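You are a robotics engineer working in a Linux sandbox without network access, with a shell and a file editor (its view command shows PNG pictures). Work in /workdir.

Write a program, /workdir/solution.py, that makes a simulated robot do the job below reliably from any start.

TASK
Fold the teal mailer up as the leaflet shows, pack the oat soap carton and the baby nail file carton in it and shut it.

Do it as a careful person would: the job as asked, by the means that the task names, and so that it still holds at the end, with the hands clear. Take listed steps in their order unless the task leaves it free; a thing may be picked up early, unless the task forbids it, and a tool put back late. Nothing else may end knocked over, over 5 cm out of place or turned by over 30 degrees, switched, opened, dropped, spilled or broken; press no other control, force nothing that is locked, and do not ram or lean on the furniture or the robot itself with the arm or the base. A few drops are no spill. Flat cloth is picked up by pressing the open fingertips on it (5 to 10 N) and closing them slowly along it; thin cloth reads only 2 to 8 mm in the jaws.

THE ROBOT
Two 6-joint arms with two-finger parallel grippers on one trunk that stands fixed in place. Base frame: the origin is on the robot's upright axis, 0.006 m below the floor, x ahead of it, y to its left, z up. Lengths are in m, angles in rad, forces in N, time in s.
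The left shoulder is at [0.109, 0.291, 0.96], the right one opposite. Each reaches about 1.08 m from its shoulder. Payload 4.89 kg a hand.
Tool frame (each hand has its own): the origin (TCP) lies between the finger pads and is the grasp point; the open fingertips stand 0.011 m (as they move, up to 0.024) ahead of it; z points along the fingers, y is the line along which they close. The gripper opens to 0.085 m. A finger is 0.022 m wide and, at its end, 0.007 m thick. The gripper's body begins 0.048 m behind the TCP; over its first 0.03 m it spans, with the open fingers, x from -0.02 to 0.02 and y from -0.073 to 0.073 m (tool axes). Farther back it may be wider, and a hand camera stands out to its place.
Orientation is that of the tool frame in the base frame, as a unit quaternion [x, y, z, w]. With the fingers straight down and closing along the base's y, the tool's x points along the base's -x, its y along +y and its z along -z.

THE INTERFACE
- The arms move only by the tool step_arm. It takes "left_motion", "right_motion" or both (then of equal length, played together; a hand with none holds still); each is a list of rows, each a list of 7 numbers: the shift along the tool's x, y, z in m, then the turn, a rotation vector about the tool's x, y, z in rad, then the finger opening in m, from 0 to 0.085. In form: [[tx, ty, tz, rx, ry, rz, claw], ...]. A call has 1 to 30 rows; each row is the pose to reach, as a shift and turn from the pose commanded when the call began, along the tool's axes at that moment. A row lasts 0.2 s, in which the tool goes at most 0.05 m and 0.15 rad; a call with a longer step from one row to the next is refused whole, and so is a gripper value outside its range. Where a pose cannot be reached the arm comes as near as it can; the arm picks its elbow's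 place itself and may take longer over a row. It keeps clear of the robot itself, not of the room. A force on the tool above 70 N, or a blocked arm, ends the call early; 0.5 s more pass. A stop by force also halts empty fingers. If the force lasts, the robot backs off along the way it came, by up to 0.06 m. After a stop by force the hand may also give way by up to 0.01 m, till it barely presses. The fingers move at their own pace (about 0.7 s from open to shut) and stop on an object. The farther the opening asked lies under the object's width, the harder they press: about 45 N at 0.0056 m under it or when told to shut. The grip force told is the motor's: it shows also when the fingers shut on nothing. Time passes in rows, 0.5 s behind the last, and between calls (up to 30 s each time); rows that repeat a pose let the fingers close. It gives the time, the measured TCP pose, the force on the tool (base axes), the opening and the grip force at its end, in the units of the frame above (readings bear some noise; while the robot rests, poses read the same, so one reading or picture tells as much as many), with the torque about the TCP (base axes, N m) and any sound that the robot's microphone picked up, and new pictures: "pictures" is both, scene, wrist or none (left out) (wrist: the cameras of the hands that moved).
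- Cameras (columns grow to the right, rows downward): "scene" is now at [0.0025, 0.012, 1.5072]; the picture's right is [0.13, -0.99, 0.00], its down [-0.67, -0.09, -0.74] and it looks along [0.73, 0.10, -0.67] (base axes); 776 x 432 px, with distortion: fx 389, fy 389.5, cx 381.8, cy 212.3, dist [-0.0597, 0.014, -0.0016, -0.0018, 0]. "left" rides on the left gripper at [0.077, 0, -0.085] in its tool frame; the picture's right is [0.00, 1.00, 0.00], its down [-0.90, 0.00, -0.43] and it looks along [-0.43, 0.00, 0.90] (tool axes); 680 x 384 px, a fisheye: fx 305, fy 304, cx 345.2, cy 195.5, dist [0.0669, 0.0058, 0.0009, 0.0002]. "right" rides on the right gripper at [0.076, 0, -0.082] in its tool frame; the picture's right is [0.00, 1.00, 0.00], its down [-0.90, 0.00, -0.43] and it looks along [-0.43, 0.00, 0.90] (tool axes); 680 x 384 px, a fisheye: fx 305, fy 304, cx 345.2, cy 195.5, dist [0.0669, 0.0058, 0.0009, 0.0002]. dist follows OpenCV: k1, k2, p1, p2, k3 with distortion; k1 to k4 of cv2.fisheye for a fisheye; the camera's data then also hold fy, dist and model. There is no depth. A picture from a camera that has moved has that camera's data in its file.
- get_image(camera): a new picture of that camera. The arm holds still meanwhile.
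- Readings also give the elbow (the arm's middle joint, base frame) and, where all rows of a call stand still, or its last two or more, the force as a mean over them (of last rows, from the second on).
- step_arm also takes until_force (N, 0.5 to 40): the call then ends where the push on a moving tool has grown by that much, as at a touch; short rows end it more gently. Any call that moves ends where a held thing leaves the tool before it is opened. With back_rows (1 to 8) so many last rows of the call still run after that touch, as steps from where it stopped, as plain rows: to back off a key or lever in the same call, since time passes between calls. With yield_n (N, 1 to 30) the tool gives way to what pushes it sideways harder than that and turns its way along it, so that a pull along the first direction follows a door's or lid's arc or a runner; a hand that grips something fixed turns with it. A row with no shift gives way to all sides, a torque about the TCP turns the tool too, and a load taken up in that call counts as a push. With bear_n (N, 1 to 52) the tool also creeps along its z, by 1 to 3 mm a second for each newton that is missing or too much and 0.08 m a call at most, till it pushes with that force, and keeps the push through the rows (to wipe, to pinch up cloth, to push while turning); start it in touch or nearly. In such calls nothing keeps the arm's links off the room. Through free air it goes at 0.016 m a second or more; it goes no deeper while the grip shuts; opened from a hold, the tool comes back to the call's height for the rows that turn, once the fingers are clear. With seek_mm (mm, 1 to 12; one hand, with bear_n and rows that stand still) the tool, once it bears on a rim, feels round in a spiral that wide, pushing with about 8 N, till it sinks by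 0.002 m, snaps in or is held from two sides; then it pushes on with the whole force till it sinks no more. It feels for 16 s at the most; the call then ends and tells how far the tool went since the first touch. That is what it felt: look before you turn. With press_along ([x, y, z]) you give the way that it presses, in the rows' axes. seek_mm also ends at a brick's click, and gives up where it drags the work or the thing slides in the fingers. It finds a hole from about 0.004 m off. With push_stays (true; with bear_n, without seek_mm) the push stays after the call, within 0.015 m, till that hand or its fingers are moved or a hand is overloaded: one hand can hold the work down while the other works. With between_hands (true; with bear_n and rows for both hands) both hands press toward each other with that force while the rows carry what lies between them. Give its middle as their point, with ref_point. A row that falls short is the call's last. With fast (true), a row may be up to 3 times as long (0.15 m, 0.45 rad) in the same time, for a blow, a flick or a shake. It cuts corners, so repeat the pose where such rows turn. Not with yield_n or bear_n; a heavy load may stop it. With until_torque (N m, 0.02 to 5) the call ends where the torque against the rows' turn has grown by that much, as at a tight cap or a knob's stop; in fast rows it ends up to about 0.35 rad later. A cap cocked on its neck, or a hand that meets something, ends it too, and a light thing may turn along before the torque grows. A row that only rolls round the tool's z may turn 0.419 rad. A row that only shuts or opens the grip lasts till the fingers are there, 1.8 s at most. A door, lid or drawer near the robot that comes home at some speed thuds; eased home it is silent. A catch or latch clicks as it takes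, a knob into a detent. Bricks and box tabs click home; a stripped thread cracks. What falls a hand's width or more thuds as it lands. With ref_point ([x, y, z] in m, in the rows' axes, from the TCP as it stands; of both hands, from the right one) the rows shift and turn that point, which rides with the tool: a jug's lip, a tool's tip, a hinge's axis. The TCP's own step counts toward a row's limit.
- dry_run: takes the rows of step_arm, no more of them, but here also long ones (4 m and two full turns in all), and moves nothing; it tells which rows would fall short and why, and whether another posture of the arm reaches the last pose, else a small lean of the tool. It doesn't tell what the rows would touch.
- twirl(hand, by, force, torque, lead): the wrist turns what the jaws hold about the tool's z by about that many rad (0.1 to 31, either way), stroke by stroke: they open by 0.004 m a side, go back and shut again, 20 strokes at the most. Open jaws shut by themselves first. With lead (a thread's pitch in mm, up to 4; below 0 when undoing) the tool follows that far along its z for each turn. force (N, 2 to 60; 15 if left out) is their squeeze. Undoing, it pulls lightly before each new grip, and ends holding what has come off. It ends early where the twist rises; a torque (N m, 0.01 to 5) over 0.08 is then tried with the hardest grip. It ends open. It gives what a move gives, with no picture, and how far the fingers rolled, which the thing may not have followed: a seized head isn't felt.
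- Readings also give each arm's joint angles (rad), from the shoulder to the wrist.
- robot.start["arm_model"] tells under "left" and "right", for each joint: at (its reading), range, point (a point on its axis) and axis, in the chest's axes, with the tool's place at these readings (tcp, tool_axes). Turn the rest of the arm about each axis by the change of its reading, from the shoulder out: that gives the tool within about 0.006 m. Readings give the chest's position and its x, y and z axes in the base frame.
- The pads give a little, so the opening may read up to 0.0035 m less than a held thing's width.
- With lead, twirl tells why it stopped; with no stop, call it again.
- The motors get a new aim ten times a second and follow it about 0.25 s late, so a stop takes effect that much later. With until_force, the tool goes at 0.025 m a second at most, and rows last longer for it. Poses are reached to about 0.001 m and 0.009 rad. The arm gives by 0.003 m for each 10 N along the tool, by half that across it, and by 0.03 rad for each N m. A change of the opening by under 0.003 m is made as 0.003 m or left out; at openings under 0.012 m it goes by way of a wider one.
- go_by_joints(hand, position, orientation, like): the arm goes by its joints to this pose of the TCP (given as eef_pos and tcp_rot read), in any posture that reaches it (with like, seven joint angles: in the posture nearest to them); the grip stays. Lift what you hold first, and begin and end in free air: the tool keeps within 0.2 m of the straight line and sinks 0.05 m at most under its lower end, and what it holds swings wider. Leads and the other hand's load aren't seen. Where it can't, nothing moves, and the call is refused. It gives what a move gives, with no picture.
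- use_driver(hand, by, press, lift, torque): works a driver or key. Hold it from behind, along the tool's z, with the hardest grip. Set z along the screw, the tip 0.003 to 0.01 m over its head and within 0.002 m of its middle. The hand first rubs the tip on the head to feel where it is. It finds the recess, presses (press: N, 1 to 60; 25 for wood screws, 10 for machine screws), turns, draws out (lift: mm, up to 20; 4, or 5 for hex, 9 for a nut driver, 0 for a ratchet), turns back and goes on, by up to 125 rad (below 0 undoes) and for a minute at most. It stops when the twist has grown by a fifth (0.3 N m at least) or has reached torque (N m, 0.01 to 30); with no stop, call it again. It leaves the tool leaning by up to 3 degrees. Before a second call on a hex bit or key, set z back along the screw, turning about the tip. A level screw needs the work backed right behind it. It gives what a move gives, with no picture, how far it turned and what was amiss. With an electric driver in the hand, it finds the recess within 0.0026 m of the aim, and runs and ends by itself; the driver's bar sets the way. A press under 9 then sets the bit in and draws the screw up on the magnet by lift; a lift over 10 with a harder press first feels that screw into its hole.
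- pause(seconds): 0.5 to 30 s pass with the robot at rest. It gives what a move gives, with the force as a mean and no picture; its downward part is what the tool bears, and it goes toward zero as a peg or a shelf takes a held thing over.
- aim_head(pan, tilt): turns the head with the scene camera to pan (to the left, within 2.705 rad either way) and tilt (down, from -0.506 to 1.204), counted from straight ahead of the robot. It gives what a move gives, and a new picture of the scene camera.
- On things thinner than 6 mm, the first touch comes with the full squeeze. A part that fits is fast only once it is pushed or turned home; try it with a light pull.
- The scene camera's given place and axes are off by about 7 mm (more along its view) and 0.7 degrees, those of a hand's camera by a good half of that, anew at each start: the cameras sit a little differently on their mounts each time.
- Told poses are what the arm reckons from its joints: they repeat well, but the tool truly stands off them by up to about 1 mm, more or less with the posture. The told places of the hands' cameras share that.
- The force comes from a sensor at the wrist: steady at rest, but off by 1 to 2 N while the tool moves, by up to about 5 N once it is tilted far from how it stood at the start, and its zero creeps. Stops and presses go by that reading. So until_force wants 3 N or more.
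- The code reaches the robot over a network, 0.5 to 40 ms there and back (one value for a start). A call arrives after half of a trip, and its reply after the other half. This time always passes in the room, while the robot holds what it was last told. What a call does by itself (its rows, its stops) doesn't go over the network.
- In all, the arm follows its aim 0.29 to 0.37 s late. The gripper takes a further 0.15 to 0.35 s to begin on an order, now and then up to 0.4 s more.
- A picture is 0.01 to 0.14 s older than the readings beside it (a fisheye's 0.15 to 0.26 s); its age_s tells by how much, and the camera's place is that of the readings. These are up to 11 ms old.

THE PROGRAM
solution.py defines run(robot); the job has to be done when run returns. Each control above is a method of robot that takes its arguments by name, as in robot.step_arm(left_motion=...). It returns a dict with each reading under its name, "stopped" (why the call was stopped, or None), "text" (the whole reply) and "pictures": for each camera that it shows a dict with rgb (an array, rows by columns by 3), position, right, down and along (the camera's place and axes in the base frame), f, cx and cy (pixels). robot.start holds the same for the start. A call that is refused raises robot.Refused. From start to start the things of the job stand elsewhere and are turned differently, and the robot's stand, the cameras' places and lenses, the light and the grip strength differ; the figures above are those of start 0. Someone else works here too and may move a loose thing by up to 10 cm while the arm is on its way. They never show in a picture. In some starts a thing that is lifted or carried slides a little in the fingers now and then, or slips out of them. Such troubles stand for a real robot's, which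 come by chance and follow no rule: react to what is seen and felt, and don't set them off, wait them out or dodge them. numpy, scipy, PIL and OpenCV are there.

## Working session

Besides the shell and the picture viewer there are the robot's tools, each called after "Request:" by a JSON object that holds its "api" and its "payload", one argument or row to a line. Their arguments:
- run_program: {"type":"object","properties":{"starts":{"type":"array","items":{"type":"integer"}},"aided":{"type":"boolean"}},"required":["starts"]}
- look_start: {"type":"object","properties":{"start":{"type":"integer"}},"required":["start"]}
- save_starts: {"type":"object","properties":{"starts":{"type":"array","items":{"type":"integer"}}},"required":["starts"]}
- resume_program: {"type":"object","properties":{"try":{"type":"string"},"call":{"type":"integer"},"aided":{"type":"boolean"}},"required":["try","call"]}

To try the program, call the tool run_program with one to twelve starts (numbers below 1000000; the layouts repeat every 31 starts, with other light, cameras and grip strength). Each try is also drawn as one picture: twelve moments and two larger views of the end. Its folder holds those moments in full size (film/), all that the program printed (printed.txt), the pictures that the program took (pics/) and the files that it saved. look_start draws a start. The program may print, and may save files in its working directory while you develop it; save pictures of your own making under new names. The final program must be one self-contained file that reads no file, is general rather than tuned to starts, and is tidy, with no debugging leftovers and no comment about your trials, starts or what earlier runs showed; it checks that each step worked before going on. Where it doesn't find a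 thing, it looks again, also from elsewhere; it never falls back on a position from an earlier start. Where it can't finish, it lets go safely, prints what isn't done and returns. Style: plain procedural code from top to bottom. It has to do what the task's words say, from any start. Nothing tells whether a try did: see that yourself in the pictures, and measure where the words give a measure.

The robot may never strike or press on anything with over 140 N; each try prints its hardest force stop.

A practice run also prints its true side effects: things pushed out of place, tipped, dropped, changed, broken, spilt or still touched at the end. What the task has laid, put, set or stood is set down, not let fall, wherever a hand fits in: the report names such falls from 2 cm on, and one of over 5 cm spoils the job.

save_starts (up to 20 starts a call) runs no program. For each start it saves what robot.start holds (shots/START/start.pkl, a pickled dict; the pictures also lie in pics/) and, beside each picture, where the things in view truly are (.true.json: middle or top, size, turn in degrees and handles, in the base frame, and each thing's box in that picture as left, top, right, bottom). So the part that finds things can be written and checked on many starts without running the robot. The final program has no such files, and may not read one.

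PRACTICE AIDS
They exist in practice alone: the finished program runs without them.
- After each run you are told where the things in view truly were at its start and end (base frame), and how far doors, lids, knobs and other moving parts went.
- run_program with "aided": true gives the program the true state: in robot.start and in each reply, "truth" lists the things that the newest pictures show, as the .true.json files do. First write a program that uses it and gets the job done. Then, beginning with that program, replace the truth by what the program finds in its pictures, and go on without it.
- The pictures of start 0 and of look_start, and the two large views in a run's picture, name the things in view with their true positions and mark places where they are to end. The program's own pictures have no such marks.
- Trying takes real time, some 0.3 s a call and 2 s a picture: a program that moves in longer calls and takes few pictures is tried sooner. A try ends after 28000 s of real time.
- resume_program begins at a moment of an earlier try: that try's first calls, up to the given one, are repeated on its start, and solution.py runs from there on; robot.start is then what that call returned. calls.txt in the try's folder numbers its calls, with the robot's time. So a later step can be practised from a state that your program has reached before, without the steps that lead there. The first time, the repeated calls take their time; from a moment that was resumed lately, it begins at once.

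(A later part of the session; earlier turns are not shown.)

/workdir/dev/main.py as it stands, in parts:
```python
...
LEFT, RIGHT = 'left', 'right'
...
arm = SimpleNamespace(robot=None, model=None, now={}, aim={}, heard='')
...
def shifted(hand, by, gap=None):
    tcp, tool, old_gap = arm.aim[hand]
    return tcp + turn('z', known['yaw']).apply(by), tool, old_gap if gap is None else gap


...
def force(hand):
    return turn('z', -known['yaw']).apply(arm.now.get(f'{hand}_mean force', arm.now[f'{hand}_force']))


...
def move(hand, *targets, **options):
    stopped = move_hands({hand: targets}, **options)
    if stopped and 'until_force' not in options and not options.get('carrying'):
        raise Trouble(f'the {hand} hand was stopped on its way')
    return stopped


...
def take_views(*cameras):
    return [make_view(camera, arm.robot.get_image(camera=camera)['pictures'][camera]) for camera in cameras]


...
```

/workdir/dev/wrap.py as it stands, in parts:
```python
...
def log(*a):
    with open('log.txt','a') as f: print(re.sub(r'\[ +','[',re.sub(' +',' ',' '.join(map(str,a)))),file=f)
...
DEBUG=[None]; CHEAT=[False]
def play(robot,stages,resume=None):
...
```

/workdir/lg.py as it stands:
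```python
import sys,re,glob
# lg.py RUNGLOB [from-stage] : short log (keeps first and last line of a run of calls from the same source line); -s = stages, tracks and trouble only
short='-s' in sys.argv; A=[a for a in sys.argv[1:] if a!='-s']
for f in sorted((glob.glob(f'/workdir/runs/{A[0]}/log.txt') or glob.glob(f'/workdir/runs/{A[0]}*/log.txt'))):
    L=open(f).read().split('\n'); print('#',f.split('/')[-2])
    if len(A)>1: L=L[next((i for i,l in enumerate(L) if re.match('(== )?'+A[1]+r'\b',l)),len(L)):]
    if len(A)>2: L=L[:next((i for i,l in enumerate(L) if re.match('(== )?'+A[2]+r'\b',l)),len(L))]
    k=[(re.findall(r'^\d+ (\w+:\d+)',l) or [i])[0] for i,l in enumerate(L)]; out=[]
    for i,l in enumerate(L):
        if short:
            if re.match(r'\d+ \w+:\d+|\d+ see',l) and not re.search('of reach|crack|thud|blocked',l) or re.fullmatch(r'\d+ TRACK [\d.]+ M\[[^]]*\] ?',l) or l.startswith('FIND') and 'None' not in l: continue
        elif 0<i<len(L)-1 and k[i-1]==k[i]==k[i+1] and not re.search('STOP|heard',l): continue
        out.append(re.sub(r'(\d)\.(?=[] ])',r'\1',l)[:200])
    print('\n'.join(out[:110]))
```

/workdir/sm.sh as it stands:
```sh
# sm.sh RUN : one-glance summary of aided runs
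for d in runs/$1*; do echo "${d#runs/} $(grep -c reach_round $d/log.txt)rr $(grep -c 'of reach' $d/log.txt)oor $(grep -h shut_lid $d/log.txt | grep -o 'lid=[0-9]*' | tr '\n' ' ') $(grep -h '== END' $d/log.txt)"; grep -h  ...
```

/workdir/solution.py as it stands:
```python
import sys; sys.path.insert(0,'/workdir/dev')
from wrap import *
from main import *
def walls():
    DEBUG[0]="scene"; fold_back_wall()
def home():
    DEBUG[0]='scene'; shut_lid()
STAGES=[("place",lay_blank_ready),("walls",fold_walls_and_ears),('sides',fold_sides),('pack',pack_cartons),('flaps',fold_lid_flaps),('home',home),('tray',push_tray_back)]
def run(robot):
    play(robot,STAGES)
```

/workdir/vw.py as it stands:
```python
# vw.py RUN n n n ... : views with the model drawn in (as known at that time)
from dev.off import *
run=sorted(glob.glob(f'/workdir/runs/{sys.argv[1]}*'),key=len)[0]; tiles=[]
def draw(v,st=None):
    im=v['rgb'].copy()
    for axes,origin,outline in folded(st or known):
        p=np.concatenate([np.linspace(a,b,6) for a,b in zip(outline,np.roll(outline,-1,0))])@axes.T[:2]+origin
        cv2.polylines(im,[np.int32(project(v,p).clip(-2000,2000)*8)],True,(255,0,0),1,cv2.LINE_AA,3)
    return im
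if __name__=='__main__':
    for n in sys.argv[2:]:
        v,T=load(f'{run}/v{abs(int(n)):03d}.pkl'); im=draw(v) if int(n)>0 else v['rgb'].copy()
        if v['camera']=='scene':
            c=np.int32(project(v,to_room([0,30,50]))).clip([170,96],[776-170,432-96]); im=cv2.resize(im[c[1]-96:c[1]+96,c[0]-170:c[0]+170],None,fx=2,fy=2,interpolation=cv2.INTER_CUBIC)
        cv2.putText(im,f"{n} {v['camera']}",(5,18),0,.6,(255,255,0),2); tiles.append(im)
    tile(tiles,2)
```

Request:
{"api": "run_program", "payload": {
  "starts": [1007,500,511,513,526,520],
  "aided": true
}}

```text
start 1007: the program ran to its end; ended at 660 s after 370 calls; force stops 0; side effects: none; picture: runs/093_start1007/film.png
truly, at the start (base frame, m): teal mailer middle [0.642, 0.232, 0.748], turned -120.0 degrees; oat soap carton middle [0.82, -0.172, 0.76], turned 111.0 degrees; teal mailer inside top [0.645, 0.23, 0.749], turned -120.0 degrees; baby nail file carton middle [0.784, -0.078, 0.759], turned 111.0 degrees; teal mailer left wall top middle [0.722, 0.371, 0.748], turned to -0.0 degrees (shut 90.0, open 0.0); teal mailer left outer wall middle [0.704, 0.341, 0.748], turned to 0.0 degrees (shut 90.0, open 0.0); teal mailer left front ear middle [0.624, 0.375, 0.748], turned to -0.0 degrees (shut 90.0, open 0.0); teal mailer left inner wall middle [0.739, 0.401, 0.748], turned to -0.0 degrees (shut 90.0, open 0.0); teal mailer left back ear middle [0.774, 0.289, 0.748], turned to 0.0 degrees (shut 90.0, open 0.0); teal mailer front wall middle [0.566, 0.276, 0.748], turned to -0.0 degrees (shut 90.0, open 0.0); teal mailer back wall middle [0.718, 0.188, 0.748], turned to -0.0 degrees (shut 90.0, open 0.0); teal mailer left lid wing middle [0.846, 0.237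, 0.748], turned to 0.0 degrees (shut 90.0, open 0.0); teal mailer lid middle [0.793, 0.145, 0.748], turned to -0.0 degrees (shut 90.0, open 0.0); teal mailer right front ear middle [0.51, 0.176, 0.748], turned to -0.0 degrees (shut 90.0, open 0.0); teal mailer right outer wall middle [0.58, 0.124, 0.748], turned to 0.0 degrees (shut 90.0, open 0.0); teal mailer right back ear middle [0.66, 0.09, 0.748], turned to 0.0 degrees (shut 90.0, open 0.0)
truly, at the end (base frame, m): teal mailer middle [0.655, 0.225, 0.748], turned -119.0 degrees; teal mailer right wall top middle [0.611, 0.146, 0.81], turned to 94.1 degrees (shut 90.0, open 0.0); teal mailer left wall top middle [0.698, 0.304, 0.81], turned to 93.6 degrees (shut 90.0, open 0.0); teal mailer right outer wall middle [0.61, 0.143, 0.779], turned to 89.6 degrees (shut 90.0, open 0.0); teal mailer left outer wall middle [0.699, 0.307, 0.779], turned to 89.6 degrees (shut 90.0, open 0.0); teal mailer right lid wing middle [0.616, 0.152, 0.785], turned to 87.9 degrees (shut 90.0, open 0.0); teal mailer right inner wall middle [0.613, 0.149, 0.779], turned to 86.3 degrees (shut 90.0, open 0.0); teal mailer left inner wall middle [0.696, 0.301, 0.779], turned to 85.7 degrees (shut 90.0, open 0.0); teal mailer lid middle [0.655, 0.225, 0.808], turned to 91.4 degrees (shut 90.0, open 0.0); teal mailer front wall middle [0.605, 0.252, 0.779], turned to 89.4 degrees (shut 90.0, open 0.0); gift tray middle [0.802, -0.125, 0.751], turned 111.0 degrees
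truly, parts that move: teal mailer left wall top turns from 90 (shut) to 0 (open) degrees: -0 at the start, -0.3 to 95.1 on the way, 93.6 at the end; teal mailer left outer wall turns from 90 (shut) to 0 (open) degrees: 0 at the start, 0 to 90.5 on the way, 89.6 at the end; teal mailer left front ear turns from 90 (shut) to 0 (open) degrees: -0 at the start, -0 to 143.5 on the way, 89.5 at the end; teal mailer left inner wall turns from 90 (shut) to 0 (open) degrees: -0 at the start, -0 to 140.6 on the way, 85.7 at the end; teal mailer left back ear turns from 90 (shut) to 0 (open) degrees: 0 at the start, -0.4 to 144.2 on the way, 89.5 at the end; teal mailer front wall turns from 90 (shut) to 0 (open) degrees: -0 at the start, -0 to 127.2 on the way, 89.4 at the end; teal mailer back wall turns from 90 (shut) to 0 (open) degrees: -0 at the start, -0 to 134.4 on the way, 90.9 at the end; teal mailer left lid wing turns from 90 (shut) to 0 (open) degrees: 0 at the start, 0 to 94.9 on the way, 89 at the end

start 500: the program ran to its end; ended at 672 s after 377 calls; force stops 0; side effects: none; picture: runs/093_start500/film.png
truly, at the start (base frame, m): teal mailer middle [0.656, 0.315, 0.734], turned -77.0 degrees; oat soap carton middle [0.824, -0.005, 0.747], turned -129.0 degrees; teal mailer inside top [0.66, 0.316, 0.736], turned -77.0 degrees; baby nail file carton middle [0.766, -0.076, 0.745], turned -129.0 degrees; teal mailer left inner wall middle [0.614, 0.505, 0.734], turned to -0.0 degrees (shut 90.0, open 0.0); teal mailer left wall top middle [0.621, 0.471, 0.734], turned to -0.0 degrees (shut 90.0, open 0.0); teal mailer left outer wall middle [0.629, 0.437, 0.734], turned to 0.0 degrees (shut 90.0, open 0.0); teal mailer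 left front ear middle [0.547, 0.408, 0.734], turned to -0.0 degrees (shut 90.0, open 0.0); teal mailer left back ear middle [0.716, 0.446, 0.734], turned to 0.0 degrees (shut 90.0, open 0.0); gift tray middle [0.795, -0.041, 0.738], turned -129.0 degrees; teal mailer right inner wall middle [0.699, 0.126, 0.734], turned to -0.0 degrees (shut 90.0, open 0.0); teal mailer front wall middle [0.571, 0.296, 0.734], turned to -0.0 degrees (shut 90.0, open 0.0); teal mailer right wall top middle [0.691, 0.159, 0.734], turned to -0.0 degrees (shut 90.0, open 0.0); teal mailer right front ear middle [0.597, 0.184, 0.734], turned to -0.0 degrees (shut 90.0, open 0.0); teal mailer left lid wing middle [0.804, 0.456, 0.734], turned to 0.0 degrees (shut 90.0, open 0.0); teal mailer back wall middle [0.742, 0.335, 0.734], turned to -0.0 degrees (shut 90.0, open 0.0)
truly, at the end (base frame, m): teal mailer middle [0.665, 0.256, 0.734], turned -82.0 degrees; teal mailer right wall top middle [0.678, 0.167, 0.797], turned to 92.3 degrees (shut 90.0, open 0.0); teal mailer left wall top middle [0.653, 0.345, 0.797], turned to 92.6 degrees (shut 90.0, open 0.0); teal mailer right outer wall middle [0.679, 0.163, 0.766], turned to 89.6 degrees (shut 90.0, open 0.0); teal mailer left outer wall middle [0.652, 0.348, 0.766], turned to 89.6 degrees (shut 90.0, open 0.0); teal mailer right lid wing middle [0.678, 0.174, 0.772], turned to 87.9 degrees (shut 90.0, open 0.0); teal mailer right inner wall middle [0.678, 0.17, 0.766], turned to 88.1 degrees (shut 90.0, open 0.0); teal mailer left inner wall middle [0.653, 0.342, 0.766], turned to 87.3 degrees (shut 90.0, open 0.0); teal mailer lid middle [0.666, 0.256, 0.795], turned to 91.2 degrees (shut 90.0, open 0.0); teal mailer front wall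 middle [0.609, 0.248, 0.765], turned to 89.2 degrees (shut 90.0, open 0.0); gift tray middle [0.795, -0.041, 0.738], turned -129.0 degrees
truly, parts that move: teal mailer left inner wall turns from 90 (shut) to 0 (open) degrees: -0 at the start, -0 to 144.7 on the way, 87.3 at the end; teal mailer left wall top turns from 90 (shut) to 0 (open) degrees: -0 at the start, -3.7 to 94.9 on the way, 92.6 at the end; teal mailer left outer wall turns from 90 (shut) to 0 (open) degrees: 0 at the start, 0 to 90.5 on the way, 89.6 at the end; teal mailer left front ear turns from 90 (shut) to 0 (open) degrees: -0 at the start, -0 to 144.5 on the way, 89.5 at the end; teal mailer left back ear turns from 90 (shut) to 0 (open) degrees: 0 at the start, 0 to 143.5 on the way, 89.5 at the end; teal mailer right inner wall turns from 90 (shut) to 0 (open) degrees: -0 at the start, -0 to 143.5 on the way, 88.1 at the end; teal mailer front wall turns from 90 (shut) to 0 (open) degrees: -0 at the start, -0 to 131.8 on the way, 89.2 at the end; teal mailer right wall top turns from 90 (shut) to 0 (open) degrees: -0 at the start, -0 to 92.9 on the way, 92.3 at the end

start 511: the program ran to its end; ended at 647 s after 374 calls; force stops 0; side effects: none; picture: runs/093_start511/film.png
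truly, at the start (base frame, m): teal mailer middle [0.642, 0.232, 0.748], turned -120.0 degrees; oat soap carton middle [0.82, -0.172, 0.76], turned 111.0 degrees; teal mailer inside top [0.645, 0.23, 0.749], turned -120.0 degrees; baby nail file carton middle [0.784, -0.078, 0.759], turned 111.0 degrees; teal mailer left front ear middle [0.624, 0.375, 0.748], turned to -0.0 degrees (shut 90.0, open 0.0); teal mailer front wall middle [0.566, 0.276, 0.748], turned to -0.0 degrees (shut 90.0, open 0.0); gift tray middle [0.802, -0.125, 0.751], turned 111.0 degrees; teal mailer left outer wall middle [0.704, 0.341, 0.748], turned to 0.0 degrees (shut 90.0, open 0.0); teal mailer left wall top middle [0.722, 0.371, 0.748], turned to -0.0 degrees (shut 90.0, open 0.0); teal mailer left inner wall middle [0.739, 0.401, 0.748], turned to -0.0 degrees (shut 90.0, open 0.0); teal mailer right front ear middle [0.51, 0.176, 0.748], turned to -0.0 degrees (shut 90.0, open 0.0); teal mailer left back ear middle [0.774, 0.289, 0.748], turned to 0.0 degrees (shut 90.0, open 0.0); teal mailer back wall middle [0.718, 0.188, 0.748], turned to -0.0 degrees (shut 90.0, open 0.0); teal mailer right outer wall middle [0.58, 0.124, 0.748], turned to 0.0 degrees (shut 90.0, open 0.0); teal mailer right wall top middle [0.562, 0.094, 0.748], turned to -0.0 degrees (shut 90.0, open 0.0); teal mailer right back ear middle [0.66, 0.09, 0.748], turned to 0.0 degrees (shut 90.0, open 0.0)
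truly, at the end (base frame, m): teal mailer middle [0.665, 0.236, 0.748], turned -92.0 degrees; teal mailer left wall top middle [0.668, 0.326, 0.81], turned to 93.6 degrees (shut 90.0, open 0.0); teal mailer right wall top middle [0.661, 0.145, 0.81], turned to 93.8 degrees (shut 90.0, open 0.0); teal mailer left outer wall middle [0.668, 0.329, 0.779], turned to 89.6 degrees (shut 90.0, open 0.0); teal mailer right outer wall middle [0.661, 0.142, 0.779], turned to 89.6 degrees (shut 90.0, open 0.0); teal mailer right lid wing middle [0.662, 0.153, 0.785], turned to 87.9 degrees (shut 90.0, open 0.0); teal mailer right inner wall middle [0.661, 0.149, 0.779], turned to 86.6 degrees (shut 90.0, open 0.0); teal mailer left inner wall middle [0.668, 0.322, 0.779], turned to 85.8 degrees (shut 90.0, open 0.0); teal mailer lid middle [0.665, 0.236, 0.808], turned to 91.3 degrees (shut 90.0, open 0.0); teal mailer front wall middle [0.608, 0.238, 0.779], turned to 89.3 degrees (shut 90.0, open 0.0); gift tray middle [0.802, -0.125, 0.751], turned 111.0 degrees
truly, parts that move: teal mailer left front ear turns from 90 (shut) to 0 (open) degrees: -0 at the start, -0 to 144.5 on the way, 89.5 at the end; teal mailer front wall turns from 90 (shut) to 0 (open) degrees: -0 at the start, -0 to 127.2 on the way, 89.3 at the end; teal mailer left outer wall turns from 90 (shut) to 0 (open) degrees: 0 at the start, 0 to 90.5 on the way, 89.6 at the end; teal mailer left wall top turns from 90 (shut) to 0 (open) degrees: -0 at the start, -0.3 to 94.9 on the way, 93.6 at the end; teal mailer left inner wall turns from 90 (shut) to 0 (open) degrees: -0 at the start, -0 to 141 on the way, 85.8 at the end; teal mailer right front ear turns from 90 (shut) to 0 (open) degrees: -0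 at the start, -0 to 141.8 on the way, 89.5 at the end; teal mailer left back ear turns from 90 (shut) to 0 (open) degrees: 0 at the start, 0 to 144.9 on the way, 89.5 at the end; teal mailer back wall turns from 90 (shut) to 0 (open) degrees: -0 at the start, -0 to 132.3 on the way, 91.1 at the end

start 513: the program ran to its end; ended at 662 s after 378 calls; force stops 0; side effects: none; picture: runs/093_start513/film.png
truly, at the start (base frame, m): teal mailer middle [0.696, 0.079, 0.747], turned -92.0 degrees; oat soap carton middle [0.836, -0.267, 0.759], turned 30.0 degrees; teal mailer inside top [0.7, 0.079, 0.748], turned -92.0 degrees; baby nail file carton middle [0.916, -0.221, 0.758], turned 30.0 degrees; teal mailer left front ear middle [0.613, 0.196, 0.747], turned to -0.0 degrees (shut 90.0, open 0.0); teal mailer left wall top middle [0.701, 0.238, 0.747], turned to -0.0 degrees (shut 90.0, open 0.0); teal mailer left inner wall middle [0.702, 0.273, 0.747], turned to -0.0 degrees (shut 90.0, open 0.0); teal mailer left outer wall middle [0.7, 0.204, 0.747], turned to 0.0 degrees (shut 90.0, open 0.0); teal mailer front wall middle [0.608, 0.081, 0.747], turned to -0.0 degrees (shut 90.0, open 0.0); teal mailer right inner wall middle [0.69, -0.115, 0.747], turned to -0.0 degrees (shut 90.0, open 0.0); gift tray middle [0.876, -0.244, 0.75], turned 30.0 degrees; teal mailer left back ear middle [0.786, 0.191, 0.747], turned to 0.0 degrees (shut 90.0, open 0.0); teal mailer right wall top middle [0.691, -0.081, 0.747], turned to -0.0 degrees (shut 90.0, open 0.0); teal mailer right front ear middle [0.606, -0.034, 0.747], turned to -0.0 degrees (shut 90.0, open 0.0); teal mailer back wall middle [0.784, 0.076, 0.747], turned to -0.0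 degrees (shut 90.0, open 0.0); teal mailer right outer wall middle [0.692, -0.046, 0.747], turned to 0.0 degrees (shut 90.0, open 0.0)
truly, at the end (base frame, m): teal mailer middle [0.666, 0.082, 0.747], turned -84.0 degrees; teal mailer right wall top middle [0.675, -0.008, 0.81], turned to 93.4 degrees (shut 90.0, open 0.0); teal mailer left wall top middle [0.657, 0.172, 0.81], turned to 92.5 degrees (shut 90.0, open 0.0); teal mailer right outer wall middle [0.676, -0.011, 0.779], turned to 89.6 degrees (shut 90.0, open 0.0); teal mailer left outer wall middle [0.657, 0.175, 0.779], turned to 89.6 degrees (shut 90.0, open 0.0); teal mailer right lid wing middle [0.675, 0.0, 0.784], turned to 87.9 degrees (shut 90.0, open 0.0); teal mailer right inner wall middle [0.675, -0.005, 0.779], turned to 87.0 degrees (shut 90.0, open 0.0); teal mailer left inner wall middle [0.658, 0.168, 0.779], turned to 87.3 degrees (shut 90.0, open 0.0); teal mailer lid middle [0.667, 0.082, 0.808], turned to 91.2 degrees (shut 90.0, open 0.0); teal mailer front wall middle [0.61, 0.076, 0.778], turned to 89.2 degrees (shut 90.0, open 0.0); teal mailer back wall middle [0.722, 0.087, 0.779], turned to 91.2 degrees (shut 90.0, open 0.0); gift tray middle [0.876, -0.244, 0.75], turned 30.0 degrees
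truly, parts that move: teal mailer left front ear turns from 90 (shut) to 0 (open) degrees: -0 at the start, -0 to 144.4 on the way, 89.5 at the end; teal mailer left wall top turns from 90 (shut) to 0 (open) degrees: -0 at the start, -0.6 to 95.1 on the way, 92.5 at the end; teal mailer left inner wall turns from 90 (shut) to 0 (open) degrees: -0 at the start, -0 to 143.9 on the way, 87.3 at the end; teal mailer left outer wall turns from 90 (shut) to 0 (open) degrees: 0 at the start, 0 to 90.5 on the way, 89.6 at the end; teal mailer front wall turns from 90 (shut) to 0 (open) degrees: -0 at the start, -0 to 133.2 on the way, 89.2 at the end; teal mailer right inner wall turns from 90 (shut) to 0 (open) degrees: -0 at the start, -0 to 143.8 on the way, 87 at the end; teal mailer left back ear turns from 90 (shut) to 0 (open) degrees: 0 at the start, 0 to 142.1 on the way, 89.5 at the end; teal mailer right wall top turns from 90 (shut) to 0 (open) degrees: -0 at the start, -0.3 to 94.9 on the way, 93.4 at the end

start 526: the program ran to its end; ended at 703 s after 402 calls; force stops 1, the hardest at 78 N; side effects: none; picture: runs/093_start526/film.png
truly, at the start (base frame, m): teal mailer middle [0.729, 0.426, 0.733], turned -107.0 degrees; oat soap carton middle [0.897, 0.058, 0.746], turned 140.0 degrees; teal mailer inside top [0.733, 0.425, 0.735], turned -107.0 degrees; baby nail file carton middle [0.827, 0.117, 0.744], turned 140.0 degrees; teal mailer front wall middle [0.645, 0.453, 0.733], turned to -0.0 degrees (shut 90.0, open 0.0); teal mailer right front ear middle [0.612, 0.343, 0.733], turned to -0.0 degrees (shut 90.0, open 0.0); gift tray middle [0.862, 0.087, 0.736], turned 140.0 degrees; teal mailer left front ear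 middle [0.68, 0.562, 0.733], turned to -0.0 degrees (shut 90.0, open 0.0); teal mailer right outer wall middle [0.692, 0.307, 0.733], turned to 0.0 degrees (shut 90.0, open 0.0); teal mailer right inner wall middle [0.671, 0.241, 0.733], turned to -0.0 degrees (shut 90.0, open 0.0); teal mailer right wall top middle [0.681, 0.274, 0.733], turned to -0.0 degrees (shut 90.0, open 0.0); teal mailer left outer wall middle [0.766, 0.546, 0.733], turned to 0.0 degrees (shut 90.0, open 0.0)
truly, at the end (base frame, m): teal mailer middle [0.704, 0.374, 0.733], turned -97.0 degrees; teal mailer right wall top middle [0.693, 0.285, 0.796], turned to 92.6 degrees (shut 90.0, open 0.0); teal mailer left wall top middle [0.715, 0.464, 0.796], turned to 93.6 degrees (shut 90.0, open 0.0); teal mailer right outer wall middle [0.693, 0.281, 0.765], turned to 89.6 degrees (shut 90.0, open 0.0); teal mailer left outer wall middle [0.715, 0.467, 0.765], turned to 89.6 degrees (shut 90.0, open 0.0); teal mailer right lid wing middle [0.695, 0.292, 0.771], turned to 87.9 degrees (shut 90.0, open 0.0); teal mailer right inner wall middle [0.693, 0.288, 0.765], turned to 87.8 degrees (shut 90.0, open 0.0); teal mailer left inner wall middle [0.714, 0.46, 0.765], turned to 85.8 degrees (shut 90.0, open 0.0); teal mailer lid middle [0.704, 0.374, 0.794], turned to 91.3 degrees (shut 90.0, open 0.0); teal mailer front wall middle [0.647, 0.381, 0.764], turned to 89.3 degrees (shut 90.0, open 0.0); gift tray middle [0.862, 0.087, 0.736], turned 140.0 degrees
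truly, parts that move: teal mailer front wall turns from 90 (shut) to 0 (open) degrees: -0 at the start, -0 to 127.5 on the way, 89.3 at the end; teal mailer right front ear turns from 90 (shut) to 0 (open) degrees: -0 at the start, -0 to 141.3 on the way, 89.5 at the end; teal mailer left front ear turns from 90 (shut) to 0 (open) degrees: -0 at the start, -0 to 143.2 on the way, 89.5 at the end; teal mailer right outer wall turns from 90 (shut) to 0 (open) degrees: 0 at the start, 0 to 90.5 on the way, 89.6 at the end; teal mailer right inner wall turns from 90 (shut) to 0 (open) degrees: -0 at the start, -0 to 140.4 on the way, 87.8 at the end; teal mailer right wall top turns from 90 (shut) to 0 (open) degrees: -0 at the start, -0.1 to 94.2 on the way, 92.6 at the end; teal mailer left outer wall turns from 90 (shut) to 0 (open) degrees: 0 at the start, 0 to 90.5 on the way, 89.6 at the end; teal mailer left wall top turns from 90 (shut) to 0 (open) degrees: -0 at the start, -0.3 to 95.1 on the way, 93.6 at the end

start 520: the program ran to its end; ended at 662 s after 372 calls; force stops 0; side effects: none; picture: runs/093_start520/film.png
truly, at the start (base frame, m): teal mailer middle [0.665, 0.049, 0.735], turned -56.0 degrees; oat soap carton middle [0.664, -0.276, 0.747], turned -36.0 degrees; teal mailer inside top [0.668, 0.051, 0.736], turned -56.0 degrees; baby nail file carton middle [0.74, -0.332, 0.746], turned -36.0 degrees; gift tray middle [0.702, -0.304, 0.738], turned -36.0 degrees; teal mailer left front ear middle [0.529, 0.096, 0.735], turned to -0.0 degrees (shut 90.0, open 0.0); teal mailer left outer wall middle [0.595, 0.153, 0.735], turned to -0.0 degrees (shut 90.0, open 0.0); teal mailer left wall top middle [0.576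, 0.182, 0.735], turned to -0.0 degrees (shut 90.0, open 0.0); teal mailer left inner wall middle [0.557, 0.21, 0.735], turned to -0.0 degrees (shut 90.0, open 0.0); teal mailer front wall middle [0.592, 0.0, 0.735], turned to -0.0 degrees (shut 90.0, open 0.0); teal mailer left back ear middle [0.673, 0.193, 0.735], turned to 0.0 degrees (shut 90.0, open 0.0); teal mailer back wall middle [0.738, 0.098, 0.735], turned to -0.0 degrees (shut 90.0, open 0.0); teal mailer left lid wing middle [0.752, 0.234, 0.735], turned to 0.0 degrees (shut 90.0, open 0.0); teal mailer right front ear middle [0.657, -0.095, 0.735], turned to -0.0 degrees (shut 90.0, open 0.0); teal mailer right outer wall middle [0.734, -0.055, 0.735], turned to 0.0 degrees (shut 90.0, open 0.0); teal mailer lid middle [0.81, 0.146, 0.735], turned to -0.0 degrees (shut 90.0, open 0.0)
truly, at the end (base frame, m): teal mailer middle [0.657, 0.101, 0.735], turned -99.0 degrees; teal mailer right wall top middle [0.643, 0.013, 0.797], turned to 92.7 degrees (shut 90.0, open 0.0); teal mailer left wall top middle [0.672, 0.19, 0.797], turned to 92.6 degrees (shut 90.0, open 0.0); teal mailer right outer wall middle [0.642, 0.009, 0.766], turned to 89.6 degrees (shut 90.0, open 0.0); teal mailer right lid wing middle [0.645, 0.02, 0.772], turned to 87.9 degrees (shut 90.0, open 0.0); teal mailer left outer wall middle [0.673, 0.194, 0.766], turned to 89.6 degrees (shut 90.0, open 0.0); teal mailer right inner wall middle [0.643, 0.016, 0.766], turned to 87.7 degrees (shut 90.0, open 0.0); teal mailer left inner wall middle [0.672, 0.187, 0.766], turned to 86.8 degrees (shut 90.0, open 0.0); teal mailer lid middle [0.658, 0.101, 0.795], turned to 91.2 degrees (shut 90.0, open 0.0); teal mailer front wall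 middle [0.601, 0.111, 0.766], turned to 89.2 degrees (shut 90.0, open 0.0); gift tray middle [0.702, -0.304, 0.738], turned -36.0 degrees
truly, parts that move: teal mailer left front ear turns from 90 (shut) to 0 (open) degrees: -0 at the start, -0 to 143.8 on the way, 89.5 at the end; teal mailer left outer wall turns from 90 (shut) to 0 (open) degrees: -0 at the start, -0 to 90.5 on the way, 89.6 at the end; teal mailer left wall top turns from 90 (shut) to 0 (open) degrees: -0 at the start, -0.4 to 95.1 on the way, 92.6 at the end; teal mailer left inner wall turns from 90 (shut) to 0 (open) degrees: -0 at the start, -0 to 139.8 on the way, 86.8 at the end; teal mailer front wall turns from 90 (shut) to 0 (open) degrees: -0 at the start, -0 to 128.2 on the way, 89.2 at the end; teal mailer left back ear turns from 90 (shut) to 0 (open) degrees: 0 at the start, 0 to 143.3 on the way, 89.5 at the end; teal mailer back wall turns from 90 (shut) to 0 (open) degrees: -0 at the start, -0 to 133 on the way, 91.1 at the end; teal mailer left lid wing turns from 90 (shut) to 0 (open) degrees: 0 at the start, 0 to 94.8 on the way, 89 at the end
```

```bash
cd /workdir && sh sm.sh 093; for d in runs/093*; do echo $d; sed -n '/== home/,$p' $d/log.txt | grep "let_wing_go:[0-9]* r\|pin_mailer" | cut -c1-150; done
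```

```text
093_start1007 6rr 0oor lid=92  == END @370 t=660 real=1652
093_start500 6rr 0oor lid=91  == END @377 t=672 real=1676
093_start511 6rr 0oor lid=91  == END @374 t=647 real=1598
093_start513 6rr 0oor lid=91  == END @378 t=662 real=1667
093_start520 6rr 0oor lid=91  == END @372 t=662 real=1668
093_start526 8rr 1oor lid=91  == END @402 t=703 real=1776
198 seat_side:1089 l[-90.5 14.8 14.1] F[1.3 -3.4 8.9] g12.5/0.3 STOP stopped in row 2 (left hand): the force on the tool passed its limit at 78 N (the readings are from a
runs/093_start1007
344 let_wing_go:1395 r[82.2 -3.2 95.8] F[-0.3 -2.3 -5. ] g14.0/0.1 M[1.1 0.2 1.4 1.8 0. ] rw=87 tuck=65
345 let_wing_go:1398 r[80.3 -80.6 114.5] F[-1.5 -1. -2.7] g14.0/0.0 M[16.2 -12.6 1.4 -23.2 0. ] soap[-12.7 9.1 13.9 -23.2 0. ] file[50.8 -18.7 12.9 -2
346 let_wing_go:1399 r[119.7 -81.5 114.2] F[-0.8 -1.2 -2.2] g14.0/0.0 
347 pin_mailer:1480 r[159.5 -0.2 114. ] F[-0.2 -0.5 -1.3] g0.0/53.7 M[17. -10.5 1.4 -23.2 0. ] tuck=80
runs/093_start500
351 let_wing_go:1395 r[81.9 -0.3 96.3] F[-0.8 -1. -1.9] g14.1/0.0 M[-1. 0.1 0.9 0.6 0. ] rw=87
352 let_wing_go:1398 r[78.9 -77.8 115.1] F[-2. 1.1 0.9] g14.1/0.1 
353 let_wing_go:1399 r[119.1 -78.5 115.1] F[-1.5 0.5 0.9] g14.1/0.0 
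354 pin_mailer:1480 r[159. -0.1 113.6] F[-0.4 0.7 0. ] g0.0/75.6 
runs/093_start511
348 let_wing_go:1395 r[81.5 -4.7 96.3] F[-1.9 -2.5 -1.4] g14.1/0.0 M[-0.5 -2. 0.7 1.7 0. ] rw=87
349 let_wing_go:1398 r[79.7 -83.2 114.4] F[-2.3 -0.4 -0.4] g14.1/0.1 M[-0.5 -1. 0.7 1.7 0. ]
350 let_wing_go:1399 r[119.2 -83. 114.9] F[-1.4 -1.1 0.1] g14.1/0.1 
351 pin_mailer:1480 r[159.1 0.2 114.4] F[0.5 0.1 0. ] g0.0/37.0 
runs/093_start513
351 let_wing_go:1395 r[83.5 -2.9 97.1] F[-4.4 1.8 1.7] g14.1/0.1 rw=87
352 let_wing_go:1398 r[80.5 -80.9 115. ] F[-3.4 2.8 1. ] g14.1/0.0 
353 let_wing_go:1399 r[120.1 -82. 115. ] F[-3.8 1.9 1.8] g14.1/0.1 
354 pin_mailer:1480 r[159.7 0.7 114.4] F[-0.9 0. -1. ] g0.0/45.5 
runs/093_start520
346 let_wing_go:1395 r[82.1 -3.9 96.3] F[0.9 -1.3 -0.9] g14.0/0.1 rw=87
347 let_wing_go:1398 r[79.3 -81.8 114.6] F[0.6 -0.6 -0.5] g14.0/0.0 
348 let_wing_go:1399 r[119.3 -81.8 114.7] F[1.1 -1.2 -0.3] g14.0/0.1 
349 pin_mailer:1480 r[159.1 -0.1 113.9] F[1.1 -0.8 0.5] g0.0/44.2 
runs/093_start526
376 let_wing_go:1395 r[80.8 -4. 96.3] F[-0. 0.3 1.3] g14.1/0.0 M[-1.2 -0.5 0.1 0.3 0. ] rw=87
377 let_wing_go:1398 r[78.7 -81.7 114.8] F[0.4 -0. 1. ] g14.1/0.1 
378 let_wing_go:1399 r[118.3 -81.8 114.9] F[0.7 -0.6 1.3] g14.1/0.1 M[-2.2 -0.6 0.1 0.3 0. ]
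379 pin_mailer:1480 r[159.2 -0.4 113.9] F[1. 0.9 0.1] g0.0/63.4 M[-1.2 -0.5 0.1 0.3 0. ]
```

```bash
cd /workdir; python3 lg.py 093_start1007 home | cut -c1-210 | head -24; grep "^345" runs/093_start1007/log.txt; ls runs/093_start1007/s*.pkl; ls runs/093_start1007/pics | tail -32 | tr '\n' ' '
```

```text
# 093_start1007
== home @335 t=597 real=1460
336 let_wing_go:1395 l[-81.7 -1.8 96.5] F[-1.6 2.1 -2.4] g14.0/0.1 lw=87
337 let_wing_go:1398 l[-80.2 -46.2 103.9] F[-1.7 2.1 -2.7] g14.0/0.1 
338 let_wing_go:1399 l[-119.8 -46.7 104 ] F[-1 1.9 -2.6] g14.0/0.0 M[0.7 1.1 1.4 -1.2 0 ]
339 take_lid_in_fork:1469 l[-200.4 -79.6 180 ] F[-0.1 -0.7 -0.3] g84.3/0.1 
341 TRACK 0.07 M[0.2 -0.9 1.4 -0.2 0 ]
342 take_lid_in_fork:1472 l[0 -9.2 164.9] F[0.1 -0.2 -0.3] g57.1/0.1 
343 take_lid_in_fork:1473 l[8.9 -14.8 139.7] F[-3.9 0.1 4.7] g57.7/1.6 M[0.2 -1.9 1.4 0.8 0 ] tuck=69
344 let_wing_go:1395 r[82.2 -3.2 95.8] F[-0.3 -2.3 -5 ] g14.0/0.1 M[1.1 0.2 1.4 1.8 0 ] rw=87 tuck=65
345 let_wing_go:1398 r[80.3 -80.6 114.5] F[-1.5 -1 -2.7] g14.0/0.0 M[16.2 -12.6 1.4 -23.2 0 ] soap[-12.7 9.1 13.9 -23.2 0 ] file[50.8 -18.7 12.9 -23.2 0 ] tuck=82 lid=34
346 let_wing_go:1399 r[119.7 -81.5 114.2] F[-0.8 -1.2 -2.2] g14.0/0.0 
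347 pin_mailer:1480 r[159.5 -0.2 114 ] F[-0.2 -0.5 -1.3] g0.0/53.7 M[17 -10.5 1.4 -23.2 0 ] tuck=80
349 TRACK 0.07 M[1.9 0.8 1.4 0.4 0 ] tuck 74/80 rw 94/87
350 hold_down:624 r[99.3 0 74.5] F[-0.3 -0.3 -1.3] g0.0/53.8 soap[-33.8 10 13.9 0.4 0 ] tuck=78
351 hold_down:625 r[99.4 0.1 65.8] F[-0.1 -0.3 0.3] g0.0/56.4 STOP M[1.4 1.7 1.4 0.4 0 ]
352 bear_down:617 r[96.8 1 64.8] F[6.1 -3.1 33.5] g0.0/56.9 M[0 2.1 1.4 0.4 0 ] file[34.7 9.5 12.9 0.4 0 ] tuck=74
353 steer_tuck_flap_in:1488 l[10.8 -16.1 136.2] F[-0 -1 2.5] g54.3/0.8 H46 lid=39
358 steer_tuck_flap_in:1488 l[10.1 -32.1 86.5] F[-2.3 -2.7 0.6] g37.2/1.5 H46 tuck=112 lid=69
359 steer_tuck_flap_in:1491 l[10.4 -47.5 91.2] F[-1.7 0.8 1.6] g60.8/1.0 H46 M[-0.4 3 1.4 0.4 0 ] tuck=102 lid=73
360 shut_lid:1523 l[10.4 -48.8 66.8] F[2.3 1.2 10.7] g60.8/2.8 H45 tuck=88 lid=92 lw=89
361 lift_off:636 l[10.3 -50.3 82.6] F[-0.1 -0.9 -0.2] g60.5/0.0 H45 
362 withdraw:644 l[-200.5 -80 180 ] F[0.3 -0.9 0.1] g84.3/0.1 H45 
363 lift_off:636 r[97.2 1.1 65.2] F[-1.4 1.6 11.9] g0.0/56.5 M[-0.4 3 1.4 -0.6 0 ]
345 let_wing_go:1398 r[80.3 -80.6 114.5] F[-1.5 -1. -2.7] g14.0/0.0 M[16.2 -12.6 1.4 -23.2 0. ] soap[-12.7 9.1 13.9 -23.2 0. ] file[50.8 -18.7 12.9 -23.2 0. ] tuck=82 lid=34
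runs/093_start1007/s000.pkl
runs/093_start1007/s023.pkl
runs/093_start1007/s120.pkl
runs/093_start1007/s242.pkl
runs/093_start1007/s308.pkl
runs/093_start1007/s335.pkl
runs/093_start1007/s370.pkl
389_scene.json 389_scene.png 390_scene.json 390_scene.png 391_scene.json 391_scene.png 392_scene.json 392_scene.png 393_scene.json 393_scene.png 394_scene.json 394_scene.png 395_scene.json 395_scene.png 396_scene.json 396_scene.png 397_scene.json 397_scene.png 398_scene.json 398_scene.png 399_scene.json 399_scene.png 400_scene.json 400_scene.png 401_scene.json 401_scene.png 402_left.json 402_left.png 403_right.json 403_right.png 404_scene.json 404_scene.png 
```

```bash
cd /workdir && cat > exp_letgo.py <<'E'
import sys; sys.path.insert(0,'/workdir/dev')
from wrap import *
from main import *
def test():
    DEBUG[0]='scene'; arm.robot.n=344
    tcp, tool, gap = arm.aim[RIGHT] = shifted(RIGHT, [3, 0, 0], 14)
    take_views('scene','left','right')
    for b in (0,11,23,29,35,41,47,57,68,80):
        move(RIGHT,(tcp+tool.apply([7,0,-b]),tool,gap))
        log('L',force(LEFT))
        if b in (35,57): take_views('scene','left','right')
def run(robot):
    play(robot,[('home',test)],('093_start1007',335))
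E
cp exp_letgo.py solution.py
```

```text
(no output)
```

Request:
{"api": "resume_program", "payload": {
  "try": "093_start1007",
  "call": 344,
  "aided": true
}}

```text
start 1007: the program ran to its end; ended at 621 s after 19 calls; force stops 0; side effects: gift box flap is still touched; picture: runs/094_start1007/film.png
truly, at the start (base frame, m): teal mailer middle [0.642, 0.232, 0.748], turned -120.0 degrees; oat soap carton middle [0.82, -0.172, 0.76], turned 111.0 degrees; teal mailer inside top [0.645, 0.23, 0.749], turned -120.0 degrees; baby nail file carton middle [0.784, -0.078, 0.759], turned 111.0 degrees; teal mailer left wall top middle [0.722, 0.371, 0.748], turned to -0.0 degrees (shut 90.0, open 0.0); teal mailer left outer wall middle [0.704, 0.341, 0.748], turned to 0.0 degrees (shut 90.0, open 0.0); teal mailer left front ear middle [0.624, 0.375, 0.748], turned to -0.0 degrees (shut 90.0, open 0.0); teal mailer left inner wall middle [0.739, 0.401, 0.748], turned to -0.0 degrees (shut 90.0, open 0.0); teal mailer left back ear middle [0.774, 0.289, 0.748], turned to 0.0 degrees (shut 90.0, open 0.0); teal mailer front wall middle [0.566, 0.276, 0.748], turned to -0.0 degrees (shut 90.0, open 0.0); teal mailer back wall middle [0.718, 0.188, 0.748], turned to -0.0 degrees (shut 90.0, open 0.0); teal mailer left lid wing middle [0.846, 0.237, 0.748], turned to 0.0 degrees (shut 90.0, open 0.0); teal mailer lid middle [0.793, 0.145, 0.748], turned to -0.0 degrees (shut 90.0, open 0.0); teal mailer right front ear middle [0.51, 0.176, 0.748], turned to -0.0 degrees (shut 90.0, open 0.0); teal mailer right outer wall middle [0.58, 0.124, 0.748], turned to 0.0 degrees (shut 90.0, open 0.0); teal mailer right back ear middle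 [0.66, 0.09, 0.748], turned to 0.0 degrees (shut 90.0, open 0.0)
truly, at the end (base frame, m): teal mailer middle [0.651, 0.227, 0.748], turned -117.0 degrees; oat soap carton middle [0.674, 0.257, 0.759], turned 63.0 degrees; baby nail file carton middle [0.642, 0.195, 0.758], turned 63.0 degrees; teal mailer tuck flap middle [0.622, 0.242, 0.887], turned to 83.3 degrees (shut 90.0, open 0.0); teal mailer lid middle [0.672, 0.216, 0.856], turned to 33.6 degrees (shut 90.0, open 0.0); teal mailer right lid wing middle [0.617, 0.151, 0.843], turned to 86.3 degrees (shut 90.0, open 0.0); teal mailer right wall top middle [0.61, 0.147, 0.81], turned to 93.0 degrees (shut 90.0, open 0.0); teal mailer left lid wing middle [0.693, 0.299, 0.843], turned to 86.5 degrees (shut 90.0, open 0.0); teal mailer right front ear middle [0.581, 0.162, 0.778], turned to 89.5 degrees (shut 90.0, open 0.0); teal mailer right outer wall middle [0.608, 0.144, 0.779], turned to 89.6 degrees (shut 90.0, open 0.0); teal mailer left wall top middle [0.692, 0.307, 0.81], turned to 93.6 degrees (shut 90.0, open 0.0); teal mailer front wall middle [0.6, 0.253, 0.779], turned to 89.5 degrees (shut 90.0, open 0.0); teal mailer back wall middle [0.701, 0.202, 0.779], turned to 91.2 degrees (shut 90.0, open 0.0); teal mailer left inner wall middle [0.691, 0.304, 0.779], turned to 85.7 degrees (shut 90.0, open 0.0); teal mailer left outer wall middle [0.694, 0.31, 0.779], turned to 89.6 degrees (shut 90.0, open 0.0); teal mailer left front ear middle [0.664, 0.322, 0.778], turned to 89.5 degrees (shut 90.0, open 0.0)
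truly, parts that move: teal mailer left wall top turns from 90 (shut) to 0 (open) degrees: -0 at the start, -0.3 to 95.1 on the way, 93.6 at the end; teal mailer left outer wall turns from 90 (shut) to 0 (open) degrees: 0 at the start, 0 to 90.5 on the way, 89.6 at the end; teal mailer left front ear turns from 90 (shut) to 0 (open) degrees: -0 at the start, -0 to 143.5 on the way, 89.5 at the end; teal mailer left inner wall turns from 90 (shut) to 0 (open) degrees: -0 at the start, -0 to 140.6 on the way, 85.7 at the end; teal mailer left back ear turns from 90 (shut) to 0 (open) degrees: 0 at the start, -0.4 to 144.2 on the way, 89.5 at the end; teal mailer front wall turns from 90 (shut) to 0 (open) degrees: -0 at the start, -0 to 127.2 on the way, 89.5 at the end; teal mailer back wall turns from 90 (shut) to 0 (open) degrees: -0 at the start, -0 to 134.4 on the way, 91.2 at the end; teal mailer left lid wing turns from 90 (shut) to 0 (open) degrees: 0 at the start, 0 to 94.9 on the way, 86.5 at the end
```

```bash
cd /workdir && cut -c1-170 runs/094_start1007/log.txt
```

```text
== home @335 t=612 real=0
345 see M[1.6 2.2 1.4 0.8 0. ] rw=87 tuck=65 rt=93 lid=38 rfe=90 ri=86 ro=90 rbe=90 lw=87 front=90 lt=94 back=91
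347 see li=86 lo=90
348 test:9 r[82.4 -4.5 90. ] F[-1.9 -0.9 -2.4] g14.0/0.0 M[1.6 3.2 1.4 0.8 0. ]
L [-1.1 -0.5 1.1]
349 test:9 r[82.1 -14.6 92.7] F[-0.4 -0.8 -3. ] g14.0/0.1 M[3.7 1.3 1.4 -2.2 0. ] soap[-31.1 13. 13.9 -2.2 0. ] tuck=69
L [-1.7 -1.1 2.2]
350 test:9 r[81.8 -25.8 96.8] F[0.3 0.5 -3.1] g14.0/0.1 M[7. -3.5 1.4 -7.2 0. ] soap[-27.9 10.2 13.9 -7.2 0. ] tuck=75 lid=36
L [-1.8 -1.3 2.4]
351 test:9 r[81.2 -31.4 98.5] F[-0.6 0.2 -3.7] g14.0/0.3 M[8.1 -4.4 1.4 -10.2 0. ] rw=90
L [-1.9 -1.1 2.4]
352 test:9 r[80.9 -37.2 100.4] F[0. -0.2 -4.9] g14.0/0.7 M[9.3 -7.4 1.4 -12.2 0. ] soap[-23.9 9.5 13.9 -12.2 0. ] tuck=80
L [-2. -1. 3.2]
356 test:9 r[80.5 -42.8 102.3] F[0.3 -0.5 -4. ] g14.0/0.6 M[10.4 -9.3 1.4 -15.2 0. ] tuck=83 lid=33
L [-2.5 -1.1 2.8]
357 test:9 r[80.8 -49.2 104.2] F[0.9 0.2 -3.9] g14.0/0.3 M[11.5 -10.2 1.4 -18.2 0. ] soap[-20.8 8.7 13.9 -18.2 0. ]
L [-2.6 -1.2 2.6]
358 test:9 r[80.2 -58. 106.6] F[0.4 -0.3 -4.2] g14.0/1.2 M[14.6 -12. 1.4 -23.2 0. ] soap[-16.8 9. 13.9 -22.2 0. ] rw=86
L [-2.3 -0.9 2.8]
360 see lfe=90
362 test:9 r[79.5 -69.1 111.2] F[-0.5 -0.1 -2.7] g14.0/0.1 M[15.5 -10.9 1.4 -23.2 0. ] file[48.1 -17.8 12.9 -23.2 0. ]
L [-0.7 -1. 2.3]
363 test:9 r[79.2 -80.3 114.6] F[-1. -0.8 -2. ] g14.0/0.0 
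L [-0.6 -0.6 2.5]
== END @363 t=621 real=51
```

```bash
cd /workdir && python3 vw.py 094_start1007 -346 -347 -354 -355 -360 -361 && python3 -c "
import cv2,numpy as np
a=cv2.imread('a.png'); cv2.imwrite('a.png',np.uint8(255*(a/255)**.55))"
```

```text
(no output)
```

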